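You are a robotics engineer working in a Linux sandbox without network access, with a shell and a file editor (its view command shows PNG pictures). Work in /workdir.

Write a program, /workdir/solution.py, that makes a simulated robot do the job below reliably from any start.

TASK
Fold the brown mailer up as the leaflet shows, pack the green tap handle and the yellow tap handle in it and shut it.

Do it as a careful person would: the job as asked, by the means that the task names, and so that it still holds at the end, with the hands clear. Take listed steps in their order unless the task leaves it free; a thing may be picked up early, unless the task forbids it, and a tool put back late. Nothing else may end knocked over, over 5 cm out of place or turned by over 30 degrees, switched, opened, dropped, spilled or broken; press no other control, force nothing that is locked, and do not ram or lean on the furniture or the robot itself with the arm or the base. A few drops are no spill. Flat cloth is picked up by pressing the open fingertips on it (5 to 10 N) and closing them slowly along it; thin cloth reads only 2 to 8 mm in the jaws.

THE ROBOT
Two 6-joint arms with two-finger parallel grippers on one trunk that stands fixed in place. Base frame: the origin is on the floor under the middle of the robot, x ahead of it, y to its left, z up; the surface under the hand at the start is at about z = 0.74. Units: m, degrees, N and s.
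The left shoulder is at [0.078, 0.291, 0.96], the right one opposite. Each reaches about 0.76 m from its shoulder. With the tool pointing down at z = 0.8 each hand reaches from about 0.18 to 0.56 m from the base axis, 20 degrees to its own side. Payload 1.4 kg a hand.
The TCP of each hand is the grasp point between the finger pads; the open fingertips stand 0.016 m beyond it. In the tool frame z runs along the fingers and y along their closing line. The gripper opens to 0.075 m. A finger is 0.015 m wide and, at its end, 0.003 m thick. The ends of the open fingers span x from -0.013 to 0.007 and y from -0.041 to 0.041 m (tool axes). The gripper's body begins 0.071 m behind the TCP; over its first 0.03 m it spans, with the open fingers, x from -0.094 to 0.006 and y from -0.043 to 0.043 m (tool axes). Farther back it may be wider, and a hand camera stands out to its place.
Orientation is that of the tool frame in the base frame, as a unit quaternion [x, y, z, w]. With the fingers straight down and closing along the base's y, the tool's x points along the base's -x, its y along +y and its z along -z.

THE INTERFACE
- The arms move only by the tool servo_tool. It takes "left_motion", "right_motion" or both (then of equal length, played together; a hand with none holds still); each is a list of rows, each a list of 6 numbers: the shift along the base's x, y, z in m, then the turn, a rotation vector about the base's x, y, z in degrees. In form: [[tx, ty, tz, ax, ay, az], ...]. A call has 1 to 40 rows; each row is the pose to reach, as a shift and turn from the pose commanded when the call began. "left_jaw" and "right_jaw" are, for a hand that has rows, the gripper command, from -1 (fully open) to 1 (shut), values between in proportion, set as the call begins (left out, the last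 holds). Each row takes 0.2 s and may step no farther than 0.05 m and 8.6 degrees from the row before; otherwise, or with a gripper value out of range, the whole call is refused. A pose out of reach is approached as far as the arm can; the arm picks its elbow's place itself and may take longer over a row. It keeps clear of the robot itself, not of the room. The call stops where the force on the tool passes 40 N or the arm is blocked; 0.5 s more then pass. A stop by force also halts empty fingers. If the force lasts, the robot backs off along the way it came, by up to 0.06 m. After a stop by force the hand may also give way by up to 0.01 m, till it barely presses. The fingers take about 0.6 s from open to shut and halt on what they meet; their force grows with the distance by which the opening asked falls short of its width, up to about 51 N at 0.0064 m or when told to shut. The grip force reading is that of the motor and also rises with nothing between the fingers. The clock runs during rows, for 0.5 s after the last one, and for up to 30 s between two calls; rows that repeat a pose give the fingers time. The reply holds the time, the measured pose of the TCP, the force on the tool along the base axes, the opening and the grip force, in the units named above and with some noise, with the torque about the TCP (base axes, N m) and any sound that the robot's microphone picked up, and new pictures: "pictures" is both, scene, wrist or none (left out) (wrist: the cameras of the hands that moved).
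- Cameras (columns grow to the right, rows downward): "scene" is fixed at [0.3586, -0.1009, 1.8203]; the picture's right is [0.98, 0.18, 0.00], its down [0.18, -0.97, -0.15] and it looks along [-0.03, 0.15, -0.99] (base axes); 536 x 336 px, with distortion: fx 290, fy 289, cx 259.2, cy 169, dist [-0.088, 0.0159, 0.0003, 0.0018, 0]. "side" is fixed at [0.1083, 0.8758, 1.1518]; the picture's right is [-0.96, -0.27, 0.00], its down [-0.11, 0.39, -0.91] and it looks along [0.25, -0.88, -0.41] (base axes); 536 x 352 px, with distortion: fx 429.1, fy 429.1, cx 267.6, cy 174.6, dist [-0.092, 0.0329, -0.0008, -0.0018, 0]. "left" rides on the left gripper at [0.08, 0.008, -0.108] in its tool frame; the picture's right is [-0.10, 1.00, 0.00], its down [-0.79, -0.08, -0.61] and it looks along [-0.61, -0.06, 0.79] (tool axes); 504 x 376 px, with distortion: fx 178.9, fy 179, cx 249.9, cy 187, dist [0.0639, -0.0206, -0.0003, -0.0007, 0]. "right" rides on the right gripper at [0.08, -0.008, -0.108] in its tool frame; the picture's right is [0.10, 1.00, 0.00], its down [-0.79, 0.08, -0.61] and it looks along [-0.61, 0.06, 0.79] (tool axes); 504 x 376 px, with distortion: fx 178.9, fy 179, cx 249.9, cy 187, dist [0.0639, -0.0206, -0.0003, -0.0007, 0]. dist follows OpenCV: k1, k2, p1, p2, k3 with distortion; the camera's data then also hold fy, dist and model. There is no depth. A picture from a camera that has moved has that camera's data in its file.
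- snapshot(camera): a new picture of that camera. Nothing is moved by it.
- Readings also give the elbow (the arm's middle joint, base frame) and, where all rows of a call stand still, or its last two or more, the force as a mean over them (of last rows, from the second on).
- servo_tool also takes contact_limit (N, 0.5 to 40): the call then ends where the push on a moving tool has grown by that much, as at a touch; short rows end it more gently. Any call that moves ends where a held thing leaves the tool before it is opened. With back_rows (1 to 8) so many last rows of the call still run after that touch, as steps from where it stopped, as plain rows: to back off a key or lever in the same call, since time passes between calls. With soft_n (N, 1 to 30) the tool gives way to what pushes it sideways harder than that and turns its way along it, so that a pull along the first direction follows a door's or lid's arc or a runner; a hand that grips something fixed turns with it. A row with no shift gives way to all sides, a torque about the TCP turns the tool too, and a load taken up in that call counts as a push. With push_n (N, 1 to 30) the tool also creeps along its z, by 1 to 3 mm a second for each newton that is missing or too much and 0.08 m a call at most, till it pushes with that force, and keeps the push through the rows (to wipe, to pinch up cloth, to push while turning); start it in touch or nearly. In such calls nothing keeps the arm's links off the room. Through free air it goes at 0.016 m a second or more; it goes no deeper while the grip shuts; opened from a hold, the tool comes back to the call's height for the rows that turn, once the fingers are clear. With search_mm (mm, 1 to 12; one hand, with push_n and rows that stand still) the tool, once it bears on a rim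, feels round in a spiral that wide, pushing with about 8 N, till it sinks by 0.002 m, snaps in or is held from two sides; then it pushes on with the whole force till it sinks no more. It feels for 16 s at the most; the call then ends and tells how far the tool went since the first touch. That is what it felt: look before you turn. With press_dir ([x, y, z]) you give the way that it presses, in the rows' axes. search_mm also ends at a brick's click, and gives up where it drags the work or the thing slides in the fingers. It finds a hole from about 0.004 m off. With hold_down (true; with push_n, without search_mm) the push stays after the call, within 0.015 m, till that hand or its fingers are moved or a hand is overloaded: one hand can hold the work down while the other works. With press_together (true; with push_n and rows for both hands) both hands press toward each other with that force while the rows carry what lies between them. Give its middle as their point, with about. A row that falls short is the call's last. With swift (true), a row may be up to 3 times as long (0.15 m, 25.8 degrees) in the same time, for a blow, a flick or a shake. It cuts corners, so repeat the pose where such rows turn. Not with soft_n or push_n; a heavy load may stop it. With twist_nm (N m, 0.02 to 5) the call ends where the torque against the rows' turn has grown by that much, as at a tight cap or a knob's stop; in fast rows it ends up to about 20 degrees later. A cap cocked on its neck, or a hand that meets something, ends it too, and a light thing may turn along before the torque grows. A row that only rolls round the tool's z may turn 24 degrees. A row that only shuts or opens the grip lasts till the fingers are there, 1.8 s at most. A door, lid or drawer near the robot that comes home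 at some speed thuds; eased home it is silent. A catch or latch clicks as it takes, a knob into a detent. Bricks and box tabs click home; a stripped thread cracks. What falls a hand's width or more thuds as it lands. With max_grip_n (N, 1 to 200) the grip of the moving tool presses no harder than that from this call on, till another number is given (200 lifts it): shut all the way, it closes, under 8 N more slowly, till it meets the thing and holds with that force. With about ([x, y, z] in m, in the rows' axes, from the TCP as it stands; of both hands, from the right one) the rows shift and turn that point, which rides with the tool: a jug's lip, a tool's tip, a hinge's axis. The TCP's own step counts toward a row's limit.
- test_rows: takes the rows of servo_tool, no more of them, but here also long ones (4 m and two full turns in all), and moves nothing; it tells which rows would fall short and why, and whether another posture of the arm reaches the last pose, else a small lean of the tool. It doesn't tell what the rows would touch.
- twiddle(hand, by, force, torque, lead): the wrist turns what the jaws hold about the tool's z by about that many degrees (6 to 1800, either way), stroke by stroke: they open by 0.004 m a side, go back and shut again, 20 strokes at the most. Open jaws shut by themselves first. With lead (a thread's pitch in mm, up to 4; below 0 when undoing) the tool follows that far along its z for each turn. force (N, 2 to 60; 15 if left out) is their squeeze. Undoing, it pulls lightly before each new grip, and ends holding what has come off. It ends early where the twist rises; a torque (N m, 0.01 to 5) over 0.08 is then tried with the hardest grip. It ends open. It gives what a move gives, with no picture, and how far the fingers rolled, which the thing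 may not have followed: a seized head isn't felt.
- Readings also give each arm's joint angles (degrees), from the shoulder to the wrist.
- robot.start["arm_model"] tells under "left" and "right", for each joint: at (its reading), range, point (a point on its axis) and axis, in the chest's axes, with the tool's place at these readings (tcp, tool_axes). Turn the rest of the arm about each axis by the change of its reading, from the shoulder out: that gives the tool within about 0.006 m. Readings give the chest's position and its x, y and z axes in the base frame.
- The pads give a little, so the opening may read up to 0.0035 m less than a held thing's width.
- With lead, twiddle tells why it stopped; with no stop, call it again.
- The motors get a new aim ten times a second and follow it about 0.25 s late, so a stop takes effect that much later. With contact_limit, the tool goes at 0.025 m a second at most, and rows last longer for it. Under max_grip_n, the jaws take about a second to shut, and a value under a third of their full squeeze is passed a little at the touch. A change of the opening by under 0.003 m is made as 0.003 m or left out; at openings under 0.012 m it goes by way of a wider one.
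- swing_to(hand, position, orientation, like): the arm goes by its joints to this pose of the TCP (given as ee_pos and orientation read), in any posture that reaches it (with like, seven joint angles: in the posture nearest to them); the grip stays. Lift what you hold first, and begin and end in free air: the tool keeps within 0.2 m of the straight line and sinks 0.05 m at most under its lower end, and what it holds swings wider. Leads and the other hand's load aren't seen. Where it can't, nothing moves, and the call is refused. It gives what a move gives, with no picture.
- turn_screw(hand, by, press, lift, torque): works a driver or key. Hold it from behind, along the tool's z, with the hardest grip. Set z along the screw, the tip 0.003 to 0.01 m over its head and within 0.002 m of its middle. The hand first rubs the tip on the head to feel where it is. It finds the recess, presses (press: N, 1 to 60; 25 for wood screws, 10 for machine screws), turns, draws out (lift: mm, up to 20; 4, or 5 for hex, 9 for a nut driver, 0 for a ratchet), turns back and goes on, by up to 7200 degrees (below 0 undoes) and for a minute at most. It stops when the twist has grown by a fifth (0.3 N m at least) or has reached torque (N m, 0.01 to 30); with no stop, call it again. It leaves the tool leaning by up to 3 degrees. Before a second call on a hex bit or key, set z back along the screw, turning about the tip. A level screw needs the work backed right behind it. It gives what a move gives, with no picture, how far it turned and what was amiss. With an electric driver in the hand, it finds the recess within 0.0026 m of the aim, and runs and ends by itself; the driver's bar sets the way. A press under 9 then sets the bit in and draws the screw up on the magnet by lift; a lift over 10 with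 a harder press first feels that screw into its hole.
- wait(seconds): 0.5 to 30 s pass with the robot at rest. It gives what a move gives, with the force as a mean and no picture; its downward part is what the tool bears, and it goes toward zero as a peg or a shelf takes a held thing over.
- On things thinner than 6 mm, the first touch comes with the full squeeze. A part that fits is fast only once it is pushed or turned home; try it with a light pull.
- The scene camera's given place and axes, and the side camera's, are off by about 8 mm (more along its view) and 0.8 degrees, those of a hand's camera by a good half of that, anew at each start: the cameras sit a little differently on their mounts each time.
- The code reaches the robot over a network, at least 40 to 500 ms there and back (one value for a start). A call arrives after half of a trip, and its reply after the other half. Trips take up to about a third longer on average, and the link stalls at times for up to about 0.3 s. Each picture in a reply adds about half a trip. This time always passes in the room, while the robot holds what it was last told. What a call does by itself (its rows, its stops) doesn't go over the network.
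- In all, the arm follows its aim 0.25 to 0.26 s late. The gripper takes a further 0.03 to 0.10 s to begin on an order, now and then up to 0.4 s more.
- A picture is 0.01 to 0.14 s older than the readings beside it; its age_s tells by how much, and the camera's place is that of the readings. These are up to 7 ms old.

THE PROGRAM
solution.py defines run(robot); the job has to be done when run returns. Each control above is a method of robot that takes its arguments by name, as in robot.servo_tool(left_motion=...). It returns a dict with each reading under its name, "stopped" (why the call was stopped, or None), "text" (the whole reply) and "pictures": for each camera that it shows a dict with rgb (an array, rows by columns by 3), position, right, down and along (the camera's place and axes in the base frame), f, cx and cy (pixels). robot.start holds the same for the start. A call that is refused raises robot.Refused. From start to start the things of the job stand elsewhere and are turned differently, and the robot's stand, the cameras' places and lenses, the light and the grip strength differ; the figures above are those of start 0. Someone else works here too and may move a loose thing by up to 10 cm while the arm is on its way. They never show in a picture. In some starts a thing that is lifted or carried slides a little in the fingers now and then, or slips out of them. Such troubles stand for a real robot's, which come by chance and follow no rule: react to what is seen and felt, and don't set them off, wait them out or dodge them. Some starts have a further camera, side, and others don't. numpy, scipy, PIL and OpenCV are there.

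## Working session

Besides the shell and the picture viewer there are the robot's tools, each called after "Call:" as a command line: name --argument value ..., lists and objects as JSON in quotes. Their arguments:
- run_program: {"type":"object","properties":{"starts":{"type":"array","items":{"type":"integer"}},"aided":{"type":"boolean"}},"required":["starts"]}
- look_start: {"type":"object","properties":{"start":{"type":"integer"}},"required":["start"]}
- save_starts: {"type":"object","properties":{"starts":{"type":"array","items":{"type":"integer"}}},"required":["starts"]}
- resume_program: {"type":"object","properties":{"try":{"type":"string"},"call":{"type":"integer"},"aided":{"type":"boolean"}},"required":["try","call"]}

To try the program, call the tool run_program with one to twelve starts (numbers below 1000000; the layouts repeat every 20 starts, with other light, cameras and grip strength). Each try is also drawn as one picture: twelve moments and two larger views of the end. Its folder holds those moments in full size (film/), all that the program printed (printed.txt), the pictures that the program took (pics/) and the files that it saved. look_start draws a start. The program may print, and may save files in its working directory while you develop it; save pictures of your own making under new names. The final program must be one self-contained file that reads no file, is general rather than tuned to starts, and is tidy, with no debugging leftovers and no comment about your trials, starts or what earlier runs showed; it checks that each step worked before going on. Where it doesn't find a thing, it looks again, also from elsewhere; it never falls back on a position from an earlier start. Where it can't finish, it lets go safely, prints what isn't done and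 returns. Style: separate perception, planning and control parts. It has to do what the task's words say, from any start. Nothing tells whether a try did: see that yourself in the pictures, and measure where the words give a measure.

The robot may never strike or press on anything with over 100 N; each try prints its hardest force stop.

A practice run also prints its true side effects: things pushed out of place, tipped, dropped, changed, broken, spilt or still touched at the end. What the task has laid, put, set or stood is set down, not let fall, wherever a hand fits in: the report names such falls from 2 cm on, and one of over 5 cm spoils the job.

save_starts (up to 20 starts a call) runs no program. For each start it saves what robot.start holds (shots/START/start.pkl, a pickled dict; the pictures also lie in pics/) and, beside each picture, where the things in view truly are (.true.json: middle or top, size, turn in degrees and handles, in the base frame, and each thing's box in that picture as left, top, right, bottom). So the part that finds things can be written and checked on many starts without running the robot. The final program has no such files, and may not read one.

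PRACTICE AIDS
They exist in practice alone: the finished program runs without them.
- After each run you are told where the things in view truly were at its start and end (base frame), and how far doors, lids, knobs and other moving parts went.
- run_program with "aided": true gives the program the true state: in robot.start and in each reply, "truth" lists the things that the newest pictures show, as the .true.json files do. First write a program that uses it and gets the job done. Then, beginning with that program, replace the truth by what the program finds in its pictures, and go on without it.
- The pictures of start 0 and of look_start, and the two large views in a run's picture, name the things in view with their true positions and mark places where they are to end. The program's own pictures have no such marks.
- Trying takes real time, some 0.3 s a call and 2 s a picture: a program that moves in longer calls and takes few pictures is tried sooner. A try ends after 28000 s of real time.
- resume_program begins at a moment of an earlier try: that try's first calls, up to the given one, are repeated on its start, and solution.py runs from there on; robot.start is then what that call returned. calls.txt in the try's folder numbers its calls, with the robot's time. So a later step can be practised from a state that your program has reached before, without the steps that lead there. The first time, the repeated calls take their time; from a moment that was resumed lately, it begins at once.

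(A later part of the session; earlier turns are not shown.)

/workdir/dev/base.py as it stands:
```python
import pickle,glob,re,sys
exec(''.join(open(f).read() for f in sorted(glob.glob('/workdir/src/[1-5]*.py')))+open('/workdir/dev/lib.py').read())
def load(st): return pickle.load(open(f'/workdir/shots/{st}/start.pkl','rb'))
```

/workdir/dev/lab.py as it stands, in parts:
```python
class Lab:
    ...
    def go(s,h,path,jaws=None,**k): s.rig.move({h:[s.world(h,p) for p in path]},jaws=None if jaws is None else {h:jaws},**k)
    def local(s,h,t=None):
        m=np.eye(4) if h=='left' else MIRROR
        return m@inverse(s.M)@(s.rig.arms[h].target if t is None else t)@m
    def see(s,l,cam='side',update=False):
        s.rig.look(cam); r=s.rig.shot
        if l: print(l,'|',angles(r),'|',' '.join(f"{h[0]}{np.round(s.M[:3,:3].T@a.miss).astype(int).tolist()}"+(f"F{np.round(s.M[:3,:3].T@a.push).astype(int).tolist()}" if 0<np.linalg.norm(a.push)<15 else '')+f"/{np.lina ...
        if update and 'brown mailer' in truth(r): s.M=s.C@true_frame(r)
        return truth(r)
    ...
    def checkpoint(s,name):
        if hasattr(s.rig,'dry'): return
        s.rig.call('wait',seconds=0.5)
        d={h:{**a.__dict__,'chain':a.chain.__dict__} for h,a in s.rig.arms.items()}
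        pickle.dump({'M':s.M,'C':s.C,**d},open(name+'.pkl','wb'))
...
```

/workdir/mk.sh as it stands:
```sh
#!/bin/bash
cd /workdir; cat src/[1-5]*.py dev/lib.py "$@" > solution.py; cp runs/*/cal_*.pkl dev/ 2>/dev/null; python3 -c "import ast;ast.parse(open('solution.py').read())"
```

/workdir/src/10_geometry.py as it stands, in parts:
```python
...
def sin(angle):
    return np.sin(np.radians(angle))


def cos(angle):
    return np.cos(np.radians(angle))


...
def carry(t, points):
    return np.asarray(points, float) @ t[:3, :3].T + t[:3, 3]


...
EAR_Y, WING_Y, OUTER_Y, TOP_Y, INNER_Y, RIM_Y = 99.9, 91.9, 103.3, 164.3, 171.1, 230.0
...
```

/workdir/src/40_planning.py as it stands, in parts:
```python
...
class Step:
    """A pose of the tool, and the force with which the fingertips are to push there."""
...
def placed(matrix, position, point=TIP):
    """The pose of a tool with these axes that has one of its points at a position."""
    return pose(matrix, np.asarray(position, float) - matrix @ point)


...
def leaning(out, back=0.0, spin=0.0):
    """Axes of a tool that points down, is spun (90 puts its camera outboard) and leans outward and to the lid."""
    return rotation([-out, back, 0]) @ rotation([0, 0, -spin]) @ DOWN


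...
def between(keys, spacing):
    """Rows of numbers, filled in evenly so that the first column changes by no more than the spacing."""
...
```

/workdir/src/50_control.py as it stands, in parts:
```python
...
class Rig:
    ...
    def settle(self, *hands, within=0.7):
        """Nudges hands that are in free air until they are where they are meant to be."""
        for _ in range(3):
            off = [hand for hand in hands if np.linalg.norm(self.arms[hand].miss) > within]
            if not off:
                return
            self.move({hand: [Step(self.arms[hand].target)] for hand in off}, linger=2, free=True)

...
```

```bash
cd /workdir; cat src/20_kinematics.py src/30_perception.py src/35_calibration.py
```

```text
# ======================================================================================
# Kinematics
# ======================================================================================

JOINTS = [0, 1, 3, 4, 5, 6]
TIP_Z = 16.0
JAW_SPAN = 75.0


class Chain:
    """An arm's kinematics, from the model that the robot gives of itself."""

    def __init__(self, model, chest):
        self.rest = np.array(model["at"])[JOINTS]
        self.limits = np.array(model["range"])[JOINTS]
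        self.points = carry(chest, np.array(model["point"])[JOINTS] * 1000)
        self.axes = unit(np.array(model["axis"])[JOINTS]) @ chest[:3, :3].T
        x, _, z = model["tool_axes"]
        self.tool = chest @ pose(axes(z, x), np.array(model["tcp"]) * 1000)

    def joints(self, q):
        """The tool's pose, and a point on each joint's axis and that axis."""
        r, t = np.eye(3), np.zeros(3)
        points, directions = np.empty((6, 3)), np.empty((6, 3))
        for i in range(6):
            points[i], directions[i] = r @ self.points[i] + t, r @ self.axes[i]
            r = r @ rotation(self.axes[i] * (q[i] - self.rest[i]))
            t = points[i] - r @ self.points[i]
        return pose(r, t) @ self.tool, points, directions

    def forward(self, q):
        return self.joints(q)[0]

    def jacobian(self, q, point=(0, 0, 0)):
        """Shift (mm) of a point of the tool and turn (radians) for a radian of each joint."""
        tool, points, directions = self.joints(q)
        return tool, np.vstack([np.cross(directions, carry(tool, point) - points).T, directions.T])

    def weight(self, q):
        """Roughly the torque (N mm) that the arm's weight puts on each joint."""
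        tool, points, directions = self.joints(q)
        middles = np.array([(points[1] + points[2]) / 2, (points[2] + points[3]) / 2, points[4],
                            carry(tool, (-30, 0, -100))])
        borne = np.arange(6)[:, None] <= [1, 2, 3, 5]
        return (np.cross(directions[:, None], middles - points[:, None])[..., 2] * borne) @ [-13.7, -9.8, -4.9, -7.8]

    def solve(self, target, seed):
        """Joint angles near the seed that give this pose, or None."""
        q = np.array(seed, float)
        weight = np.array([1, 1, 1, 200, 200, 200.0])
        for _ in range(40):
            tool, jacobian = self.jacobian(q)
            error = weight * np.r_[target[:3, 3] - tool[:3, 3],
                                   np.radians(rotation_vector(target[:3, :3] @ tool[:3, :3].T))]
            if np.abs(error).max() < 0.01:
                return q
            a = jacobian * weight[:, None]
            step = np.degrees(np.linalg.solve(a.T @ a + np.eye(6), a.T @ error))
            q += step * min(1.0, 20.0 / np.abs(step).max())
        return None

    def margin(self, q):
        """Degrees that are left to the nearest joint limit."""
        return min((q - self.limits[:, 0]).min(), (self.limits[:, 1] - q).min())


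def box_points(low, high, spacing=10.0):
    """Points on the faces of a box."""
    ticks = [np.linspace(a, b, max(2, int(round((b - a) / spacing)) + 1)) for a, b in zip(low, high)]
    grid = np.stack(np.meshgrid(*ticks), axis=-1).reshape(-1, 3)
    return grid[((grid == low) | (grid == high)).any(axis=1)]


def finger_points(opening):
    """Points on both fingers, in the tool's frame."""
    profile = np.array([(16, -4, 2.3), (0, -19, 4.9), (-10, -29, 6.8), (-30, -50, 14), (-40, -68, 18.5),
                        (-50, -94, 23), (-58, -94, 24)])
    points = []
    for z in np.r_[np.arange(16, -10, -3.0), np.arange(-10, -59, -6.0)]:
        heel, thick = (np.interp(-z, -profile[:, 0], profile[:, k]) for k in (1, 2))
        for x in np.linspace(heel, 7, int((7 - heel) / (3 if z > -10 else 7)) + 2):
            points += [(x, s * (opening / 2 + t), z) for s in (1, -1) for t in (0, thick)]
    return np.array(points)


@lru_cache
def hand_cloud(opening):
    """Points on the gripper with its motors and camera, in the tool's frame."""
    angles, heights = np.meshgrid(np.arange(0, 360, 20), np.arange(-190, -85, 10))
    motors = np.stack([-44 + 30 * cos(angles), 30 * sin(angles), heights], axis=-1).reshape(-1, 3)
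    return np.vstack([finger_points(opening), box_points((-94, -43, -88), (6, 43, -58)), motors,
                      box_points((-10, -12, -122), (70, 12, -106)), box_points((68, -20, -122), (94, 20, -95))])


def link_balls(chain, q):
    """Middles and radii of balls that cover the arm's links and wrist motors."""
    _, points, directions = chain.joints(q)
    middles = [*np.linspace(points[1], points[2], 8), *np.linspace(points[2], points[3], 10),
               points[3] + 15 * directions[3], points[3] - 15 * directions[3],
               *(points[4] + reach * directions[4] for reach in (-40, -15, 10, 32))]
    return np.array(middles), np.array([45.0] * 8 + [40.0] * 12 + [38.0] * 4)


class Shape:
    """What an arm fills of the room at some joint angles."""

    def __init__(self, chain, q, opening):
        self.hand = carry(chain.forward(q), hand_cloud(int(round(opening / 5)) * 5))
        self.middles, self.radii = link_balls(chain, q)

    def gap(self, other):
        tree = cKDTree(other.hand)
        return min(tree.query(self.hand, distance_upper_bound=60)[0].min(),
                   (tree.query(self.middles)[0] - self.radii).min(),
                   (cKDTree(self.hand).query(other.middles)[0] - other.radii).min(),
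                   (np.linalg.norm(self.middles[:, None] - other.middles, axis=2)
                    - self.radii[:, None] - other.radii).min())

    def gap_to(self, distance):
        """The gap to a thing, given the function for the distance of points from it."""
        return min(distance(self.hand).min(), (distance(self.middles[8:]) - self.radii[8:]).min())


def trunk_distance(points):
    """Distance from the space that the robot keeps free before its trunk."""
    beyond = np.stack([points[:, 0] - 165.0, points[:, 2] - 915.0, np.abs(points[:, 1]) - 450.0], axis=1)
    return np.linalg.norm(np.maximum(beyond, 0), axis=1) + np.minimum(beyond.max(axis=1), 0)


# ======================================================================================
# Perception
# ======================================================================================

class View:
    """One picture, with its lens and the pose (camera to base frame) at which it is taken to be."""

    def __init__(self, name, picture):
        self.name = name
        self.rgb = np.asarray(picture["rgb"], np.float32)
        self.focal = np.array([picture["f"], picture.get("fy", picture["f"])])
        self.centre = np.array([picture["cx"], picture["cy"]])
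        self.dist = np.array(picture.get("dist", np.zeros(5)), float)
        self.given = pose(axes(picture["along"], picture["right"]), np.array(picture["position"]) * 1000)
        self.pose = self.given
        self.grey = self.rgb.mean(axis=2)
        self.warmth = self.rgb[..., 0] - self.rgb[..., 2]
        self.joints = None
        self.opening = None

    def pixels(self, local):
        """Pixels of points given in the camera's frame."""
        xy = local[..., :2] / np.maximum(local[..., 2:], 1.0)
        x, y = xy[..., 0], xy[..., 1]
        r2 = np.minimum(x * x + y * y, 3.5)
        k1, k2, p1, p2, k3 = self.dist
        bent = xy * (1 + r2 * (k1 + r2 * (k2 + r2 * k3)))[..., None]
        bent += np.stack([2 * p1 * x * y + p2 * (r2 + 2 * x * x), p1 * (r2 + 2 * y * y) + 2 * p2 * x * y], -1)
        return bent * self.focal + self.centre

    def project(self, points):
        return self.pixels(carry(inverse(self.pose), points))

    def on_plane(self, pixels, z):
        """Where the rays through these pixels meet a level plane."""
        matrix = np.array([[self.focal[0], 0, self.centre[0]], [0, self.focal[1], self.centre[1]], [0, 0, 1]])
        xy = cv2.undistortPoints(np.asarray(pixels, float).reshape(-1, 1, 2), matrix, self.dist)[:, 0]
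        rays = np.c_[xy, np.ones(len(xy))] @ self.pose[:3, :3].T
        return self.pose[:3, 3] + rays * ((z - self.pose[2, 3]) / rays[:, 2])[:, None]


def sample(image, pixels):
    return map_coordinates(image, [pixels[..., 1], pixels[..., 0]], order=1, cval=np.nan)


def strongest(response, offsets):
    """Offset, to a fraction of a step, and height of the peak in each row."""
    response = np.nan_to_num(response)
    rows = np.arange(len(response))
    k = response[:, 1:-1].argmax(axis=1) + 1
    a, b, c = response[rows, k - 1], response[rows, k], response[rows, k + 1]
    shift = np.clip(0.5 * (a - c) / np.minimum(a - 2 * b + c, -1e-9), -1, 1)
    return offsets[k] + shift * (offsets[1] - offsets[0]), b, k


def image_normals(view, local, along, outward):
    """Pixels of edge points given in the camera's frame, and the edges' outward normals there."""
    uv = view.pixels(local)
    normals = unit((view.pixels(local + along) - uv)[:, ::-1] * [1, -1])
    return uv, normals * np.sign(((view.pixels(local + outward) - uv) * normals).sum(axis=1))[:, None]


def blank_outline(spacing=4.0):
    """Points on the top face's outline of the flat blank, with outward normals; slits are left out."""
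    points, normals = [], []
    for _, _, _, outline in PANELS.values():
        corners = np.array([c[:2] for c in outline], float)
        turn = np.sign(cv2.contourArea(corners.astype(np.float32), oriented=True))
        for a, b, (_, _, cut) in zip(corners, np.roll(corners, -1, axis=0), outline):
            length = np.linalg.norm(b - a)
            if cut and length > 5:
                count = max(1, int(length / spacing))
                points += [a + (b - a) * (k + 0.5) / count for k in range(count)]
                normals += [turn * np.array([b[1] - a[1], a[0] - b[0]]) / length] * count
    points, normals = np.array(points), np.array(normals)
    free = ~on_blank(points + 4.5 * normals)
    return np.c_[points[free], np.full(free.sum(), CARD)], np.c_[normals[free], np.zeros(free.sum())]


def blank_mask():
    """The flat blank at a pixel a mm, its origin at MASK_ORIGIN."""
    mask = np.zeros((2 * MASK_ORIGIN, 2 * MASK_ORIGIN), np.uint8)
    for _, _, _, outline in PANELS.values():
        cv2.fillPoly(mask, [np.int32(np.round([np.add(c[:2], MASK_ORIGIN) for c in outline]))], 1)
    return mask


def on_blank(points):
    ij = np.clip(np.round(points[..., :2]).astype(int) + MASK_ORIGIN, 0, 2 * MASK_ORIGIN - 1)
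    return BLANK_MASK[ij[..., 1], ij[..., 0]] > 0


MASK_ORIGIN = 320
BLANK_MASK = blank_mask()
OUTLINE, OUTLINE_NORMALS = blank_outline()


def find_outline(view, blank_to_camera, reach):
    """Where the card's colour ends near each point of the flat blank's outline: points, pixels, normals."""
    local, turn = carry(blank_to_camera, OUTLINE), blank_to_camera[:3, :3].T
    uv, normals = image_normals(view, local, np.cross(OUTLINE_NORMALS, [0, 0, 1]) @ turn, OUTLINE_NORMALS @ turn)
    offsets = np.arange(-reach - 4, reach + 4.01, 0.5)
    line = uv[:, None] + normals[:, None] * offsets[:, None]
    warmth, grey = sample(view.warmth, line), sample(view.grey, line)
    fall = -gaussian_filter1d(np.nan_to_num(warmth), 2, axis=1, order=1)[:, 7:-7]
    offset, strength, k = strongest(fall, offsets[7:-7])
    rows = np.arange(len(uv))
    inside, outside = grey[rows, k], grey[rows, k + 14]
    good = (strength > 0.016 * inside) & (outside > 0.55 * inside) & np.isfinite(grey).all(axis=1) & (local[:, 2] > 30)
    if view.joints is not None:
        good &= uv[:, 1] < view.centre[1] + 70
    return OUTLINE[good], (uv + normals * offset[:, None])[good], normals[good]


SIGHT_PIVOT = np.array([0, 0, 150.0])
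ARM_NOISE = np.array([0.25, 0.25, 0.25, 0.8, 0.8, 0.8])


def pose_error(t):
    """A small move in a camera's frame, as a turn about and a shift of a point near the fingertips."""
    return np.r_[rotation_vector(t), carry(t, SIGHT_PIVOT) - SIGHT_PIVOT]


def align_blank(view, blank_to_camera):
    """The flat blank's pose in a camera's frame, from a guess; its weight, and how many edge points fit."""
    x = np.zeros(6)

    def moved(x):
        return pose(None, x[3:]) @ turn_about(SIGHT_PIVOT, x[:3]) @ blank_to_camera

    for reach in (20, 14, 8, 4, 2, 2):
        points, pixels, normals = find_outline(view, moved(x), reach)
        fit = least_squares(lambda x: np.r_[((view.pixels(carry(moved(x), points)) - pixels) * normals).sum(axis=1),
                                            x[:3] / 12, x[3:] / 33], x, loss="cauchy", f_scale=reach / 6)
        x = fit.x
    covariance = np.linalg.inv(fit.jac.T @ fit.jac + 1e-4 * np.eye(6)) + np.diag(ARM_NOISE ** 2)
    return moved(x), np.linalg.inv(np.linalg.cholesky(covariance)), int((np.abs(fit.fun[:-6]) < 0.8).sum())


FINGER_EDGES = (((7, 2.6, 13), (7, 4.85, 0), (0, 1, 0)), ((7, 4.8, 0), (7, 6.3, -9), (0, 1, 0)),
                ((7, 7.5, -13), (7, 19.6, -42), (0, 1, 0)), ((-6.8, 0.3, 15.8), (-30.6, 0.3, -17.4), (0, -1, 0)))


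def finger_edges(opening):
    """Points, directions and outward normals of the fingers' outlines as the hand's camera sees them."""
    points, along, outward = [], [], []
    for s in (1, -1):
        flip = np.array([1, s, 1])
        for a, b, out in FINGER_EDGES:
            a, b = ((np.array(p) + [0, opening / 2, 0]) * flip for p in (a, b))
            for share in np.linspace(0.05, 0.95, 8):
                points.append(a + (b - a) * share)
                along.append(unit(b - a))
                outward.append(np.array(out) * flip)
    return np.array(points), np.array(along), np.array(outward, float)


def find_fingers(views, mount):
    """How far a hand's camera sits from its given place, from the outline of the fingers in its pictures."""
    view = views[0]
    bright = np.log(np.max([v.rgb.max(axis=2) for v in views], axis=0) + 10)
    points, along, outward = finger_edges(np.median([v.opening for v in views]))
    shift = np.zeros(3)
    for reach in (12, 8, 4, 2):
        to_camera = inverse(pose(None, shift) @ mount)
        turn = to_camera[:3, :3].T
        uv, normals = image_normals(view, carry(to_camera, points), along @ turn, outward @ turn)
        offsets = np.arange(-reach - 3, reach + 3.01, 0.5)
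        profile = np.exp(sample(bright, uv[:, None] + normals[:, None] * offsets[:, None]))
        offset, _, _ = strongest(gaussian_filter1d(profile, 2, axis=1, order=1)[:, 5:-5], offsets[5:-5])
        pixels = uv + normals * offset[:, None]
        fit = least_squares(lambda x: np.r_[((view.pixels(carry(inverse(pose(None, x) @ mount), points)) - pixels)
                                             * normals).sum(axis=1), x / 10], shift, loss="cauchy", f_scale=reach / 5)
        shift = fit.x
    return shift


def calibrate(arms, sightings, fingers, blank):
    """Joint offsets and camera mounts of both arms, and the blank's pose, from the hands' views of it.

    A sighting is a hand, its joint readings, the blank's pose in its camera and the weight of that pose.
    """
    spread = np.r_[np.tile(np.r_[[3.0] * 6, [4.0] * 3, [0.3] * 3], 2), [30.0] * 3]

    def unpack(x):
        parts = dict(zip(HANDS, (x[:12], x[12:24])))
        mounts = {hand: shifted(arms[hand].mount, p[6:9]) @ pose(rotation(p[9:])) for hand, p in parts.items()}
        return parts, mounts, blank @ planar(*x[24:], z=0)

    def residuals(x):
        parts, mounts, place = unpack(x)
        out = [x / spread] + [(parts[hand][6:9] - fingers[hand]) / 1.0 for hand in HANDS]
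        for hand, joints, seen, weight in sightings:
            camera = arms[hand].chain.forward(joints + parts[hand][:6]) @ mounts[hand]
            out.append(weight @ pose_error(inverse(camera) @ place @ inverse(seen)))
        return np.concatenate(out)

    fit = least_squares(residuals, np.zeros(27), loss="soft_l1")
    fit = least_squares(residuals, fit.x, loss="cauchy", f_scale=2.0)
    parts, mounts, place = unpack(fit.x)
    misfits = np.sqrt((fit.fun[33:].reshape(-1, 6) ** 2).mean(axis=1))
    return {hand: p[:6] for hand, p in parts.items()}, mounts, place, misfits
```

```bash
cd /workdir; cat dev/lib.py dev/dry.py dev/design.py dev/sheet.py dev/d4.py
```

```text
import pickle, os, time
np.set_printoptions(precision=2,suppress=True,linewidth=200)
def truth(r):
    return {t['name'].replace('brown mailer ',''):t for t in r.get('truth',[])}
AB={'back wall':'B','front wall':'F','lid':'lid','tuck flap':'tuck'}
for s_,S_ in(('left','L'),('right','R')):
    AB.update({s_+' back ear':S_+'be',s_+' front ear':S_+'fe',s_+' outer wall':S_+'o',s_+' wall top':S_+'t',s_+' inner wall':S_+'i',s_+' lid wing':S_+'w'})
def angles(r):
    T=truth(r); m=T.get('brown mailer')
    s=' '.join(f"{AB[k]}={T[k]['now']:.0f}" for k in AB if k in T and abs(T[k]['now'])>0.6)
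    return s+(f" M={np.round(np.array(m['centre'])*1000,1).tolist()},{m['yaw']+90:.1f},t{m['tilt']}" if m else '')
def true_frame(r):
    m=truth(r)['brown mailer']; return planar(m['centre'][0]*1000,m['centre'][1]*1000,m['yaw']+90)
DOWN=np.diag([-1.,1,-1])
def Rx(a): return rotation([a,0,0])
def Ry(a): return rotation([0,a,0])
def Rz(a): return rotation([0,0,a])
def show(rig,label,cam='side'):
    rig.look(cam)
    print(label,'|',angles(rig.shot),'|',' '.join(f"{h[0]}:miss{np.round(a.miss,1).tolist()} F{np.round(a.force).astype(int).tolist()}" for h,a in rig.arms.items()))
def start_key(robot):
    return '%.4f_%.4f'%tuple(robot.start['left_ee_pos'][:2])+'_%.3f'%robot.start['pictures']['left']['f']
def dev_calibrate(rig,robot,n=10):
    M=true_frame(robot.start); f='/workdir/dev/cal_%s.pkl'%start_key(robot)
    home={h:M@placed(DOWN,[-30,SIDE[h]*330,130]) for h in HANDS}
    rig.move({h:[home[h]] for h in HANDS},free=True)
    if os.path.exists(f):
        off,mounts,place,lags=pickle.load(open(f,'rb'))
    else:
        rng=np.random.default_rng(1); S=[];fing={}
        for h,s in SIDE.items():
            arm=rig.arms[h];V=[]
            while len(V)<n:
                R=rotation(np.r_[rng.uniform(-35,35,2),0])@Rz(s*rng.uniform(-120,20))@DOWN
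                t=M@placed(R,[rng.uniform(250,450)-M[0,3],s*rng.uniform(-10,170),rng.uniform(50,130)])
                cam,heel=carry(t,[[80,0,-108],[-95,0,-50]])
                if min(cam[2],heel[2])<790 or cam[0]<200: continue
                try:
                    g=arm.trace(subdivide(Step(arm.target),[t],30,6)+subdivide(Step(t),[home[h]],30,6))
                    if min(arm.chain.margin(q) for q in g)<5: continue
                except Trouble: continue
                rig.move({h:[t]},free=True); print(h,'miss',arm.miss,arm.goal-arm.q)
                v=rig.look(h);V.append(v);seen,w,cnt=align_blank(v,inverse(v.pose)@M)
                if cnt>60: S.append((h,v.joints,seen,w))
            fing[h]=find_fingers(V,arm.mount); print(h,'lags',arm.lags,'fingers',fing[h])
            rig.move({h:[home[h]]},free=True)
        off,mounts,place,mis=calibrate(rig.arms,S,fing,M); print(off,mis,'place',(inverse(M)@place)[:3,3],yaw_of(inverse(M)@place))
        for h in HANDS: print(h,(mounts[h]-rig.arms[h].mount)[:3,3])
        lags={h:rig.arms[h].lags for h in HANDS}
        pickle.dump((off,mounts,place,lags),open('cal_%s.pkl'%start_key(robot),'wb'))
    for h in HANDS: a=rig.arms[h];a.offsets=off[h];a.mount=mounts[h]
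    return place
def overlay(v,M,name,folds={},scale=2):
    im=cv2.resize(np.uint8(v.rgb[...,::-1]),None,fx=scale,fy=scale,interpolation=cv2.INTER_CUBIC)
    for k,t in panel_poses(folds).items():
        c=np.array([[*p[:2],CARD] for p in PANELS[k][3]]);c=np.vstack([c,c[:1]])
        pts=np.vstack([np.linspace(a,b,max(2,int(np.linalg.norm(a-b)/3))) for a,b in zip(c,c[1:])])
        w=carry(M@t,pts);w=w[carry(inverse(v.pose),w)[:,2]>20]
        for p in (v.project(w)+0.5)*scale-0.5: cv2.circle(im,(int(round(p[0])),int(round(p[1]))),0,(255,255,0))
    cv2.imwrite(name+'.png',im)
def seen_tip(rig,h,M,pt=TIP,name=None):
    v=rig.look(h);seen,w,n=align_blank(v,inverse(v.pose)@M)
    if name: overlay(v,M,name)
    return carry(inverse(seen)@inverse(rig.arms[h].mount),pt),carry(inverse(M)@rig.arms[h].pose,pt),n
"""usage: dry.py start file...  : runs run(robot) kinematically and reports tight spots"""
import sys,json,traceback
from base import *
import base
st=int(sys.argv[1]);S=load(st)
T=[]
for f in glob.glob(f'/workdir/shots/{st}/pics/*.true.json'):
    t=json.load(open(f));T+=t if isinstance(t,list) else t['things']
S['truth']=T
class Fake:
    start=S
    class Refused(Exception):pass
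G=base.__dict__
class Dry(Rig):
    dry=True;shot=S
    def call(s,*a,**k): return s.reply
    def look(s,c): s.shot=S;return None
    def play(s,aims,options): s.aims=aims
    def grip(s,h,o,**k): s.arms[h].opening=o
    def move(s,paths,speed=30.,spin=6.,jaws=None,**k):
        for h,o in (jaws or {}).items(): s.arms[h].opening=o
        Q={h:s.arms[h].trace(subdivide(Step(s.arms[h].target,s.arms[h].push),p,speed,spin)) for h,p in paths.items()}
        n=max(map(len,Q.values()));gap=tr=low=mg=999
        Rig.move(s,paths,speed,spin,jaws,**{**k,'free':False})
        for i in range(n):
            q={h:Q[h][min(i,len(Q[h])-1)] if h in Q else s.arms[h].goal for h in HANDS}
            sh={h:Shape(a.chain,q[h]+a.offsets,a.opening) for h,a in s.arms.items()}
            gap=min(gap,sh['left'].gap(sh['right']))
            for h in Q:
                a=s.arms[h];tr=min(tr,sh[h].gap_to(trunk_distance),Shape(a.chain,s.aims[h][i],a.opening).gap_to(trunk_distance));mg=min(mg,a.chain.margin(s.aims[h][i]))
                c=hand_cloud(int(round(a.opening/5))*5);low=min(low,sh[h].hand[c[:,2]<-30,2].min()-TABLE_Z)
        for h in Q: a=s.arms[h];a.q=a.goal.copy();a.aim=s.aims[h][-1]
        if gap<12 or tr<5 or low<10 or mg<5 or os.environ.get('ALL'):
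            fr=[f for f in traceback.extract_stack() if f.filename in sys.argv[2:]]
            print('line',[f.lineno for f in fr],list(Q),f'arms {gap:.0f} trunk {tr:.0f} low {low:.0f} joint {mg:.0f}')
RigOrig=Rig
G['Rig']=Dry
G['show']=lambda *a,**k:None
def fake_cal(rig,robot,n=0):
    M=true_frame(S);rig.move({h:[M@placed(DOWN,[-30,SIDE[h]*330,130])] for h in HANDS});return M
G['dev_calibrate']=fake_cal
for f in sys.argv[2:]: exec(compile(open(f).read(),f,'exec'),G)
G['run'](Fake)
"""offline clearance tool; the acting hand is the left one, the holder the right one (mirrored pose)"""
from base import *
from scipy.optimize import minimize
from scipy.ndimage import distance_transform_edt as edt
S0=load(3);ARM={h:Arm(h,S0) for h in HANDS}
SDF={}
for n,(_,_,_,o) in PANELS.items():
    m=np.zeros((1280,1280),np.uint8);cv2.fillPoly(m,[np.int32(np.round((np.array([c[:2] for c in o])+320)*2))],1)
    SDF[n]=((edt(1-m)-edt(m))/2).astype(np.float32)
def panel_gap(name,t,P):
    p=carry(inverse(t),P);ij=np.clip(np.round((p[:,:2]+320)*2).astype(int),0,1279)
    a=SDF[name][ij[:,1],ij[:,0]];b=np.abs(p[:,2]-1.5)-1.5
    return np.hypot(np.maximum(a,0),np.maximum(b,0))+np.minimum(np.maximum(a,b),0)
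att=leaning
MIR=np.diag([1.,-1,1,1])
def mirror(t): return MIR@t@MIR
@lru_cache
def dense(o):
    return np.vstack([hand_cloud(o),box_points((-94,-43,-88),(6,43,-58),5),box_points((68,-20,-122),(94,20,-95),5)])
def ik(h,t,seed=None):
    ch=ARM[h].chain
    for sd in ([seed] if seed is not None else [])+[ARM[h].q,ARM[h].q*[0,1,1,.3,1,0]]:
        q=ch.solve(t,sd)
        if q is not None and ch.margin(q)>-40: return q
def crossing(name,t,T,o):
    """depth by which a panel cuts through the solid hand"""
    c=np.array([[*p[:2],1.5] for p in PANELS[name][3]])
    return 0
def gaps(tool,o,folds,x,other=None,skip=(),leaf=None,y=0,near=14,root=np.eye(4),pushes=None):
    M=planar(x,y,0);c=dense(int(o));P=carry(tool,c);g={}
    far=c[:,2]<16-near
    for n,t in panel_poses(folds).items():
        if n in skip: continue
        d=panel_gap(n,root@t,P[far]).min()
        if d<25: g[n]=d
    g['table']=P[c[:,2]<-20,2].min()
    if pushes:
        k=(c[:,2]<2)&(c[:,2]>-12);g['side']=-carry(inverse(root@panel_poses(folds)[pushes]),P[k])[:,2].max()+6
    q=ik('left',M@tool)
    if q is None: g['joint']=-50;return g
    sh=Shape(ARM['left'].chain,q,o);g['joint']=ARM['left'].chain.margin(q);g['trunk']=sh.gap_to(trunk_distance)
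    g['table']=min(g['table'],(sh.middles[:,2]-sh.radii).min()-740)
    leaf=leaf or max(580,x+275)
    g['leaf']=sh.gap_to(lambda p:np.maximum((leaf-p[:,0])*cos(25)+(p[:,2]-740)*sin(25),p[:,2]-1010))
    if other is not None:
        q2=ik('right',M@mirror(other[0]))
        g['arm']=sh.gap(Shape(ARM['right'].chain,q2,other[1])) if q2 is not None else -99
    return g
def fmt(g,lim=20): return ' '.join(f"{k.replace('left ','L').replace('right ','R')}={v:.0f}" for k,v in sorted(g.items(),key=lambda kv:kv[1]) if v<lim)
def worst(gs): return {k:min(g[k] for g in gs if k in g) for k in {k for g in gs for k in g}}
def report(label,tool,o,folds,xs,**k): print(label,fmt(worst([gaps(tool,o,folds,x,**k) for x in xs])))
def best(label,make,start,o,folds,xs,pull=0.002,**k):
    def cost(p):
        g=worst([gaps(make(*p),o,folds,x,**k) for x in xs])
        return sum(np.exp(-min(v,40)/5) for v in g.values())+pull*((p-start)**2).sum()/100
    start=np.array(start,float)
    r=minimize(cost,start,method='Nelder-Mead',options=dict(initial_simplex=np.vstack([start,start+12*np.eye(len(start))]),maxfev=120,xatol=1,fatol=1e-3))
    report(f'{label} {np.round(r.x).astype(int).tolist()}:',make(*r.x),o,folds,xs,**k);return r.x
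import sys,glob
from PIL import Image,ImageDraw
def sheet(files,cols,scale=1,crop=None,out='/workdir/v/s.png',rot=False):
    ims=[]
    for f in files:
        im=Image.open(f).convert('RGB')
        if rot and ('left' in f or 'right' in f): im=im.rotate(180)
        if crop: im=im.crop(crop)
        im=im.resize((int(im.width*scale),int(im.height*scale)),Image.LANCZOS)
        ImageDraw.Draw(im).text((3,3),f.split('/')[-1][:-4],fill=(255,0,0)); ims.append(im)
    w=max(i.width for i in ims);h=max(i.height for i in ims)
    W=Image.new('RGB',(w*cols,h*((len(ims)+cols-1)//cols)))
    for k,i in enumerate(ims): W.paste(i,(w*(k%cols),h*(k//cols)))
    W.save(out)
if __name__=='__main__':
    a=sys.argv[1:]
    fs=[f for p in a[2:] for f in sorted(glob.glob(p))]
    sheet(fs,int(a[0]),float(a[1]))
from design import *
xs=(430,);kw=dict(leaf=580)
F1={'back':82,'lid':-30,'left wing':25,'front':82}
HOLD=(touching((35,0,90),np.array([0,55,3])).pose,0)
for name,u,L in (('left back ear',BACK_X+22,((-5,(45,15,70)),(45,(40,5,60)),(90,(35,-15,30)),(125,(25,-30,40)),(160,(20,-25,80)))),
                 ('left front ear',FRONT_X-22,((-5,(35,-20,90)),(45,(40,-15,90)),(90,(40,0,110)),(125,(30,15,100)),(160,(20,15,90))))):
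    for e,p in L:
        f={**F1,name:e}
        best(f'{name} e{e}',lambda *l:pushing(name,f,(u,EAR_Y+36),l).pose,p,0,f,xs,other=HOLD,pushes=name,pull=0.01,**kw)
```

View /workdir/start0/pics/000_scene.png

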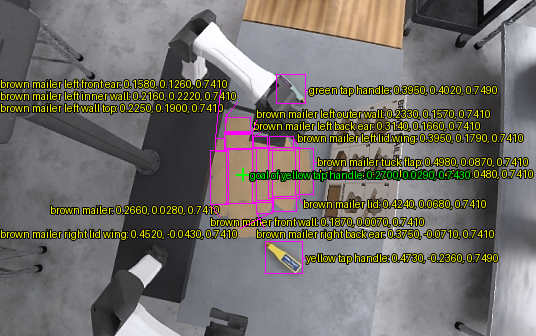

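```bash
cd /workdir; ls runs | tail -8; cat runs/042_start3/printed.txt | tail -30; echo; cat runs/043_start3/printed.txt | tail -30; ls runs/042_start3/pics runs/043_start3/pics; cat runs/041_start3/printed.txt | tail -60
```

```text
036_start3
037_start3
038_start3
039_start3
040_start3
041_start3
042_start3
043_start3
side18 | B=68 F=70 Lbe=-13 Lfe=-1 Rbe=90 Rfe=86 Ro=9 Rt=9 Ri=8 M=[413.0, 36.0, 741.0],4.0,t0 | l[4, -1, 4]/18 r[3, 0, 1]F[0, 4, 0]/1
scooped | B=68 F=70 Lbe=-13 Lfe=-1 Rbe=90 Rfe=86 Ro=5 Rt=12 Ri=11 M=[413.0, 36.0, 741.0],4.0,t0 | l[4, -1, 4]/19 r[4, 12, 4]F[0, 4, 0]/5
side88 | B=68 F=70 lid=-42 Lbe=-13 Lfe=-1 Rbe=90 Rfe=86 Rw=21 M=[413.0, 36.0, 741.0],4.0,t0 | l[4, -1, 4]/18 r[1, -2, -1]F[0, 1, 0]/3
side rest | B=68 F=70 lid=-42 Lbe=-13 Lfe=-1 Rt=16 Ri=4 M=[413.0, 36.0, 741.0],4.0,t0 | l[4, -1, 4]/19 r[0, 1, 1]/2
up | B=68 F=70 Lbe=-13 Lfe=-1 Rbe=90 Rfe=86 Rt=16 Ri=4 Rw=21 M=[413.0, 36.0, 741.0],4.0,t0 | l[4, -1, 4]/18 r[1, -3, 0]F[0, 1, 0]/1
phi50 | B=68 F=70 Lbe=-13 Lfe=-1 Rbe=90 Rfe=86 Rt=16 Ri=4 Rw=21 M=[413.0, 36.0, 741.0],4.0,t0 | l[4, -1, 4]/18 r[7, -3, 6]F[0, 2, -2]/2
phi90 | B=68 F=70 Lbe=-13 Lfe=-1 Rbe=90 Rfe=84 Rt=16 Ri=4 Rw=21 M=[413.0, 36.0, 741.0],4.0,t0 | l[4, -1, 4]/18 r[8, 2, 9]F[0, 0, -2]/1
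phi116 | B=68 F=70 Lbe=-13 Lfe=-1 Rbe=90 Rfe=84 Rt=16 Ri=4 M=[413.0, 36.0, 741.0],4.0,t0 | l[4, 0, 4]/20 r[9, 9, 12]F[0, -1, -3]/1
phi140 | B=68 F=70 Lbe=-13 Lfe=-1 Rbe=90 Rfe=84 Rt=16 Ri=4 M=[413.0, 35.0, 741.0],4.0,t0 | l[4, 0, 4]/19 r[8, 15, 9]F[0, -2, -2]/1
w28 | B=68 F=70 Lbe=-13 Lfe=-1 Rbe=90 Rfe=84 Rt=16 Ri=4 Rw=21 M=[413.0, 35.0, 741.0],4.0,t0 | l[4, 0, 4]/17 r[4, 5, 5]/1
28.0 []
w18 | B=68 F=70 Lbe=-13 Lfe=-1 Rbe=90 Rfe=87 Rt=16 Ri=4 Rw=21 M=[413.0, 35.0, 741.0],4.0,t0 | l[4, 0, 4]/18 r[0, 0, -1]/2
18.0 []
w10 | B=68 F=70 Lbe=-13 Lfe=-1 Rbe=90 Rfe=87 Rt=16 Ri=4 Rw=21 M=[413.0, 35.0, 741.0],4.0,t0 | l[4, 0, 4]/17 r[1, 0, 1]/3
10.0 []
shut | B=68 F=70 Lbe=-13 Lfe=-1 Rbe=90 Rfe=91 Rt=16 Ri=4 Rw=21 M=[413.0, 35.0, 741.0],4.0,t0 | l[4, 0, 4]/18 r[1, 0, 1]/1
1.8 []
opened | B=68 F=70 Lbe=-13 Lfe=-1 Rbe=90 Rfe=86 Rt=16 Ri=4 Rw=21 M=[413.0, 35.0, 741.0],4.0,t0 | l[4, 0, 4]/18 r[0, 0, 1]/2

side arc | B=68 F=70 Lbe=-13 Lfe=-1 Rbe=90 Rfe=86 Ro=8 Rt=23 Ri=14 M=[413.0, 36.0, 741.0],4.0,t0 | l[4, -1, 4]/18 r[2, 5, -2]F[0, 4, 0]/4
side rest | B=68 F=70 Lbe=-13 Lfe=-1 Rbe=90 Rfe=86 Rt=6 Ri=-2 M=[413.0, 36.0, 741.0],4.0,t0 | l[4, -1, 4]/19 r[3, 0, 1]/1
under | B=68 F=70 Lbe=-13 Lfe=-1 Rbe=90 Rfe=86 Rt=6 Ri=-2 M=[413.0, 36.0, 741.0],4.0,t0 | l[4, -1, 4]/18 r[0, 0, 0]/2
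a48 | B=68 F=70 Lbe=-13 Lfe=-1 Rbe=90 Rfe=86 Rt=6 Ri=-2 Rw=21 M=[413.0, 36.0, 741.0],4.0,t0 | l[4, -1, 4]/18 r[-1, -2, -2]F[0, 1, 0]/2
up | B=68 F=70 Lbe=-13 Lfe=-1 Rbe=90 Rfe=86 Rt=6 Ri=-1 Rw=21 M=[413.0, 36.0, 741.0],4.0,t0 | l[4, -1, 4]/18 r[2, -1, 0]F[0, 1, -1]/2
phi50 | B=68 F=70 Lbe=-13 Lfe=-1 Rbe=90 Rfe=86 Rt=6 Ri=-1 Rw=21 M=[413.0, 36.0, 741.0],4.0,t0 | l[4, -1, 4]/18 r[6, -4, 4]F[0, 2, -2]/2
phi90 | B=68 F=70 Lbe=-13 Lfe=-1 Rbe=90 Rfe=86 Rt=6 Ri=-1 Rw=21 M=[413.0, 35.0, 741.0],4.0,t0 | l[4, 0, 4]/18 r[7, 3, 6]F[0, 0, -2]/2
phi116 | B=68 F=70 Lbe=-13 Lfe=-1 Rbe=90 Rfe=86 Rt=6 Ri=-1 M=[413.0, 35.0, 741.0],4.0,t0 | l[4, 0, 4]/17 r[10, 9, 9]F[0, -1, -3]/3
phi140 | B=68 F=70 Lbe=-13 Lfe=-1 Rbe=90 Rfe=86 Rt=6 Ri=-1 M=[413.0, 35.0, 741.0],4.0,t0 | l[4, 0, 4]/19 r[7, 14, 8]F[0, -2, -2]/4
w28 | B=68 F=70 Lbe=-13 Lfe=-1 Rbe=90 Rfe=86 Rt=6 Ri=-1 Rw=21 M=[413.0, 35.0, 741.0],4.0,t0 | l[4, 0, 4]/18 r[3, 3, 3]/2
28.0 []
w18 | B=68 F=70 Lbe=-13 Lfe=-1 Rbe=90 Rfe=88 Rt=6 Ri=-1 Rw=21 M=[413.0, 35.0, 741.0],4.0,t0 | l[4, 0, 4]/19 r[0, -1, 0]/1
18.0 []
w10 | B=68 F=70 Lbe=-13 Lfe=-1 Rbe=90 Rfe=89 Rt=6 Ri=-1 Rw=21 M=[413.0, 35.0, 741.0],4.0,t0 | l[4, 0, 4]/19 r[0, -2, 0]/4
10.0 []
shut | B=68 F=70 Lbe=-13 Lfe=-1 Rbe=90 Rfe=94 Rt=6 Ri=-1 Rw=21 M=[413.0, 35.0, 741.0],4.0,t0 | l[4, 0, 4]/18 r[0, -2, 0]/3
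1.6 []
opened | B=68 F=70 Lbe=-13 Lfe=-1 Rbe=90 Rfe=86 Rt=6 Ri=-1 Rw=21 M=[413.0, 35.0, 741.0],4.0,t0 | l[4, 0, 4]/19 r[0, -2, 0]/4
runs/042_start3/pics:
199_side.json
199_side.png
201_side.json
201_side.png
203_side.json
203_side.png
205_side.json
205_side.png
211_side.json
211_side.png
213_side.json
213_side.png
216_side.json
216_side.png
219_side.json
219_side.png
223_side.json
223_side.png
225_side.json
225_side.png
227_side.json
227_side.png
229_side.json
229_side.png
231_side.json
231_side.png
233_side.json
233_side.png

runs/043_start3/pics:
201_side.json
201_side.png
203_side.json
203_side.png
210_side.json
210_side.png
213_side.json
213_side.png
216_side.json
216_side.png
218_side.json
218_side.png
221_side.json
221_side.png
225_side.json
225_side.png
228_side.json
228_side.png
230_side.json
230_side.png
232_side.json
232_side.png
234_side.json
234_side.png
236_side.json
236_side.png
238_side.json
238_side.png
wing | Rw=28 M=[368.0, 42.0, 742.0],0.0,t0 | l[3, -2, 5]/21 r[-1, 0, 0]/4
pinch 2.0
front70 | B=4 F=67 lid=-2 Lo=1 Rw=40 M=[337.0, 42.0, 789.0],0.0,t67 | l[3, -4, 3]/20 r[-1, 1, -1]F[-1, 0, 1]/1
released | B=27 F=28 Lo=1 Rw=28 M=[370.0, 44.0, 741.0],0.0,t0 | l[2, -3, 4]/21 r[-1, 0, 1]/2
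slid | B=112 F=28 lid=1 Lo=1 Rw=28 M=[371.0, 44.0, 741.0],0.0,t0 | l[1, -2, 4]/18 r[4, -3, 7]F[-4, 0, -2]/9
b146 | B=142 F=28 lid=-30 tuck=-6 Rbe=-15 Rw=28 M=[371.0, 44.0, 741.0],0.0,t0 | l[1, -2, 4]/21 r[-4, 0, -6]F[-4, -1, -8]/15
lid bent | B=147 F=28 lid=-77 Lbe=-29 Rbe=-29 Rw=28 M=[371.0, 44.0, 741.0],-1.0,t0 | l[-1, 2, 3]/17 r[1, 1, -2]F[-4, -1, -8]/10
lid free | B=147 F=28 lid=-52 Lbe=-29 Rbe=-29 Rw=28 M=[371.0, 44.0, 741.0],-1.0,t0 | l[0, 2, 3]/15 r[1, 1, -2]F[-4, -1, -8]/10
r100 | B=146 F=28 lid=-50 Lbe=-27 Rbe=-27 Rw=28 M=[371.0, 44.0, 741.0],-1.0,t0 | l[-1, 2, 3]/11 r[0, 0, 2]/1
out | B=144 F=28 lid=-49 Lbe=-23 Rbe=-23 Rw=28 M=[371.0, 44.0, 741.0],-1.0,t0 | l[-1, 2, 3]/10 r[-2, 1, 0]/2
free | B=78 F=28 lid=-39 Lbe=-13 Rbe=-13 Rw=28 M=[406.0, 39.0, 741.0],0.0,t0 | l[-2, 2, -3]/1 r[-2, 0, -1]/1
held | B=78 F=28 lid=-39 Lbe=-13 Rbe=-13 Rw=28 M=[406.0, 39.0, 741.0],0.0,t0 | l[3, -2, 4]/20 r[-2, 0, -1]/1
before | B=78 F=28 lid=-39 Lbe=-13 Rbe=-13 M=[406.0, 39.0, 741.0],0.0,t0 | l[3, -2, 3]/20 r[4, 4, 7]/2
f90 | B=78 F=82 lid=-39 Lbe=-13 Rbe=-13 M=[408.0, 38.0, 741.0],1.0,t0 | l[2, -1, 4]/18 r[1, 2, 4]F[6, 2, -1]/3
ftop | B=78 F=138 lid=-38 Lbe=-13 Lfe=-7 Rbe=-13 Rfe=-7 M=[412.0, 36.0, 741.0],4.0,t0 | l[-1, 0, 4]/18 r[3, -6, -5]F[2, -4, -2]/7
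done | B=78 F=79 lid=-38 Lbe=-13 Lfe=-1 Rbe=-13 Rfe=-1 M=[412.0, 36.0, 741.0],4.0,t0 | l[-1, 0, 4]/19 r[-2, -5, -5]/2
held | B=78 F=79 lid=-38 Lbe=-13 Lfe=-1 Rfe=-1 M=[413.0, 36.0, 741.0],4.0,t0 | l[3, -2, 4]/18 r[-1, -3, -3]/2
front ear top | B=77 F=70 Lbe=-13 Lfe=-1 Rbe=-13 Rfe=152 M=[413.0, 36.0, 741.0],4.0,t0 | l[4, -1, 4]/18 r[1, 1, 1]F[-1, 0, 0]/2
front ear done | B=77 F=70 Lbe=-13 Lfe=-1 Rbe=-13 Rfe=86 M=[413.0, 36.0, 741.0],4.0,t0 | l[4, -1, 4]/19 r[1, 0, -2]/2
back ear top | B=68 F=70 lid=-42 Lbe=-13 Lfe=-1 Rbe=159 Rfe=86 Rw=21 M=[413.0, 36.0, 741.0],4.0,t0 | l[4, -1, 4]/17 r[-1, 0, -1]F[1, 0, 1]/1
back ear done | B=68 F=70 Lbe=-13 Lfe=-1 Rbe=90 Rfe=86 Rw=21 M=[413.0, 36.0, 741.0],4.0,t0 | l[4, -1, 4]/19 r[0, 1, -1]/2
side16 | B=68 F=70 Lbe=-13 Lfe=-1 Rbe=90 Rfe=86 Ro=9 Rt=8 Ri=7 M=[413.0, 36.0, 741.0],4.0,t0 | l[4, -1, 4]/19 r[1, 0, -1]F[0, 4, 0]/3
side88 | B=68 F=70 lid=-42 Lbe=-13 Lfe=-1 Rbe=90 Rfe=86 Rw=21 M=[413.0, 36.0, 741.0],4.0,t0 | l[4, 0, 4]/19 r[1, -4, 0]F[0, 1, 0]/1
side rest | B=68 F=70 lid=-42 Lbe=-13 Lfe=-1 M=[413.0, 36.0, 741.0],4.0,t0 | l[4, 0, 4]/18 r[1, 1, 0]/3
up | B=68 F=70 Lbe=-13 Lfe=-1 Rbe=90 Rfe=86 Rw=21 M=[413.0, 36.0, 741.0],4.0,t0 | l[4, 0, 4]/18 r[0, -3, 0]F[0, 1, 0]/2
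phi50 | B=68 F=70 Lbe=-13 Lfe=-1 Rbe=90 Rfe=86 Rw=21 M=[413.0, 35.0, 741.0],4.0,t0 | l[4, 0, 4]/18 r[7, -4, 6]F[0, 2, -2]/1
phi90 | B=68 F=70 Lbe=-13 Lfe=-1 Rbe=90 Rfe=86 Rw=21 M=[413.0, 35.0, 741.0],4.0,t0 | l[4, 0, 4]/18 r[8, 3, 9]F[0, 0, -2]/2
phi116 | B=68 F=70 Lbe=-13 Lfe=-1 Rbe=90 Rfe=86 M=[413.0, 35.0, 741.0],4.0,t0 | l[4, 0, 4]/18 r[9, 10, 11]F[0, -1, -3]/2
phi140 | B=68 F=70 Lbe=-13 Lfe=-1 Rbe=90 Rfe=86 M=[413.0, 35.0, 741.0],4.0,t0 | l[4, 0, 4]/18 r[9, 15, 11]F[0, -2, -2]/1
w28 | B=68 F=70 Lbe=-13 Lfe=-1 Rbe=90 Rfe=86 Rw=21 M=[413.0, 35.0, 741.0],4.0,t0 | l[4, 0, 4]/18 r[3, 3, 6]/1
28.0 []
w18 | B=68 F=70 Lbe=-13 Lfe=-1 Rbe=90 Rfe=86 Rw=21 M=[413.0, 35.0, 741.0],4.0,t0 | l[4, 0, 4]/18 r[-2, 0, -1]/3
18.0 []
w10 | B=68 F=70 Lbe=-13 Lfe=-1 Rbe=90 Rfe=86 Rw=21 M=[413.0, 35.0, 741.0],4.0,t0 | l[4, 0, 4]/18 r[-2, 0, 1]/3
10.0 []
shut | B=68 F=70 Lbe=-13 Lfe=-1 Rbe=90 Rfe=86 Rw=21 M=[413.0, 35.0, 741.0],4.0,t0 | l[4, 0, 4]/18 r[-1, 0, 1]/3
0.0 []
opened | B=68 F=70 Lbe=-13 Lfe=-1 Rbe=90 Rfe=86 Rw=21 M=[413.0, 35.0, 741.0],4.0,t0 | l[4, 0, 4]/18 r[-1, 0, 1]/3
```

```bash
cd /workdir; python3 dev/sheet.py 3 1 'runs/042_start3/pics/199_side.png' 'runs/042_start3/pics/20[135]_side.png' 'runs/043_start3/pics/20[13]_side.png'
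```

```text
(no output)
```

View /workdir/v/s.png

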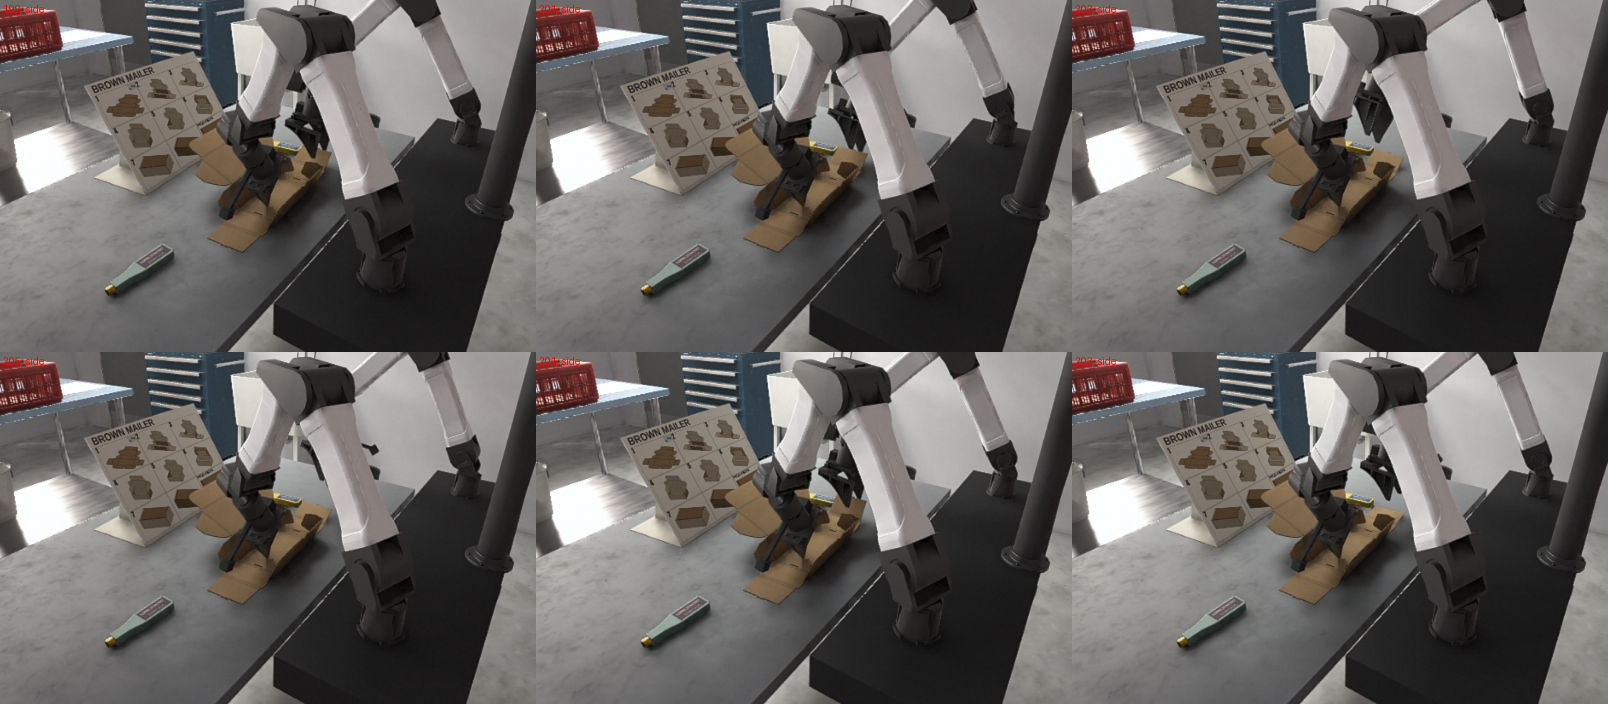

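```bash
cd /workdir; cat > dev/e21.py <<'EOF'
def lift_side(L,h,u=-26):
    A=L.rig.arms[h]
    def P(v,z,F=(0,0,0),tilt=7,depth=0): return Step(placed(leaning(tilt,-8),[u,v,z],[5,37.5,16-depth]),F)
    def where(): return carry(L.local(h,A.pose),[5,37.5,16])
    L.go(h,[P(RIM_Y+25,60),P(RIM_Y+8,12)],free=True,jaws=75); L.rig.settle(h)
    L.go(h,[P(RIM_Y+8,-2),P(RIM_Y+8,-2,(0,0,-2))],speed=3); z0=where()[2]
    L.go(h,[P(RIM_Y-4,z0,(0,-2,-2)),P(RIM_Y-3,z0,(0,-6,-3))],speed=3); print(where())
    def Q(t,r,F,tilt): return P(OUTER_Y+r*cos(t),z0+r*sin(t),(0,-F,0),tilt)
    K=[(2,124,7,7),(10,123,6.5,7),(20,120,4.5,10),(30,114,3,15),(40,106,2,20),(55,98,1.5,20),(70,95,1.3,20),(95,95,1.3,20)]
    for a,b in zip(K,K[1:]):
        L.go(h,[Q(*k) for k in between([a,b],2)[1:]],speed=4,linger=0); L.see('t%d'%b[0]); print(where())
    L.go(h,[Q(t,r,0,20) for t,r in ((80,95),(60,100),(40,110),(30,150),(35,200))],speed=10); L.see('side rest',update=True)
def run(robot):
    L=Lab(robot,'/workdir/runs/041_start3/ears.pkl'); h,o='right','left'
    lift_side(L,h); L.checkpoint('side')
EOF
./mk.sh dev/lab.py dev/e21.py
```

```text
(no output)
```

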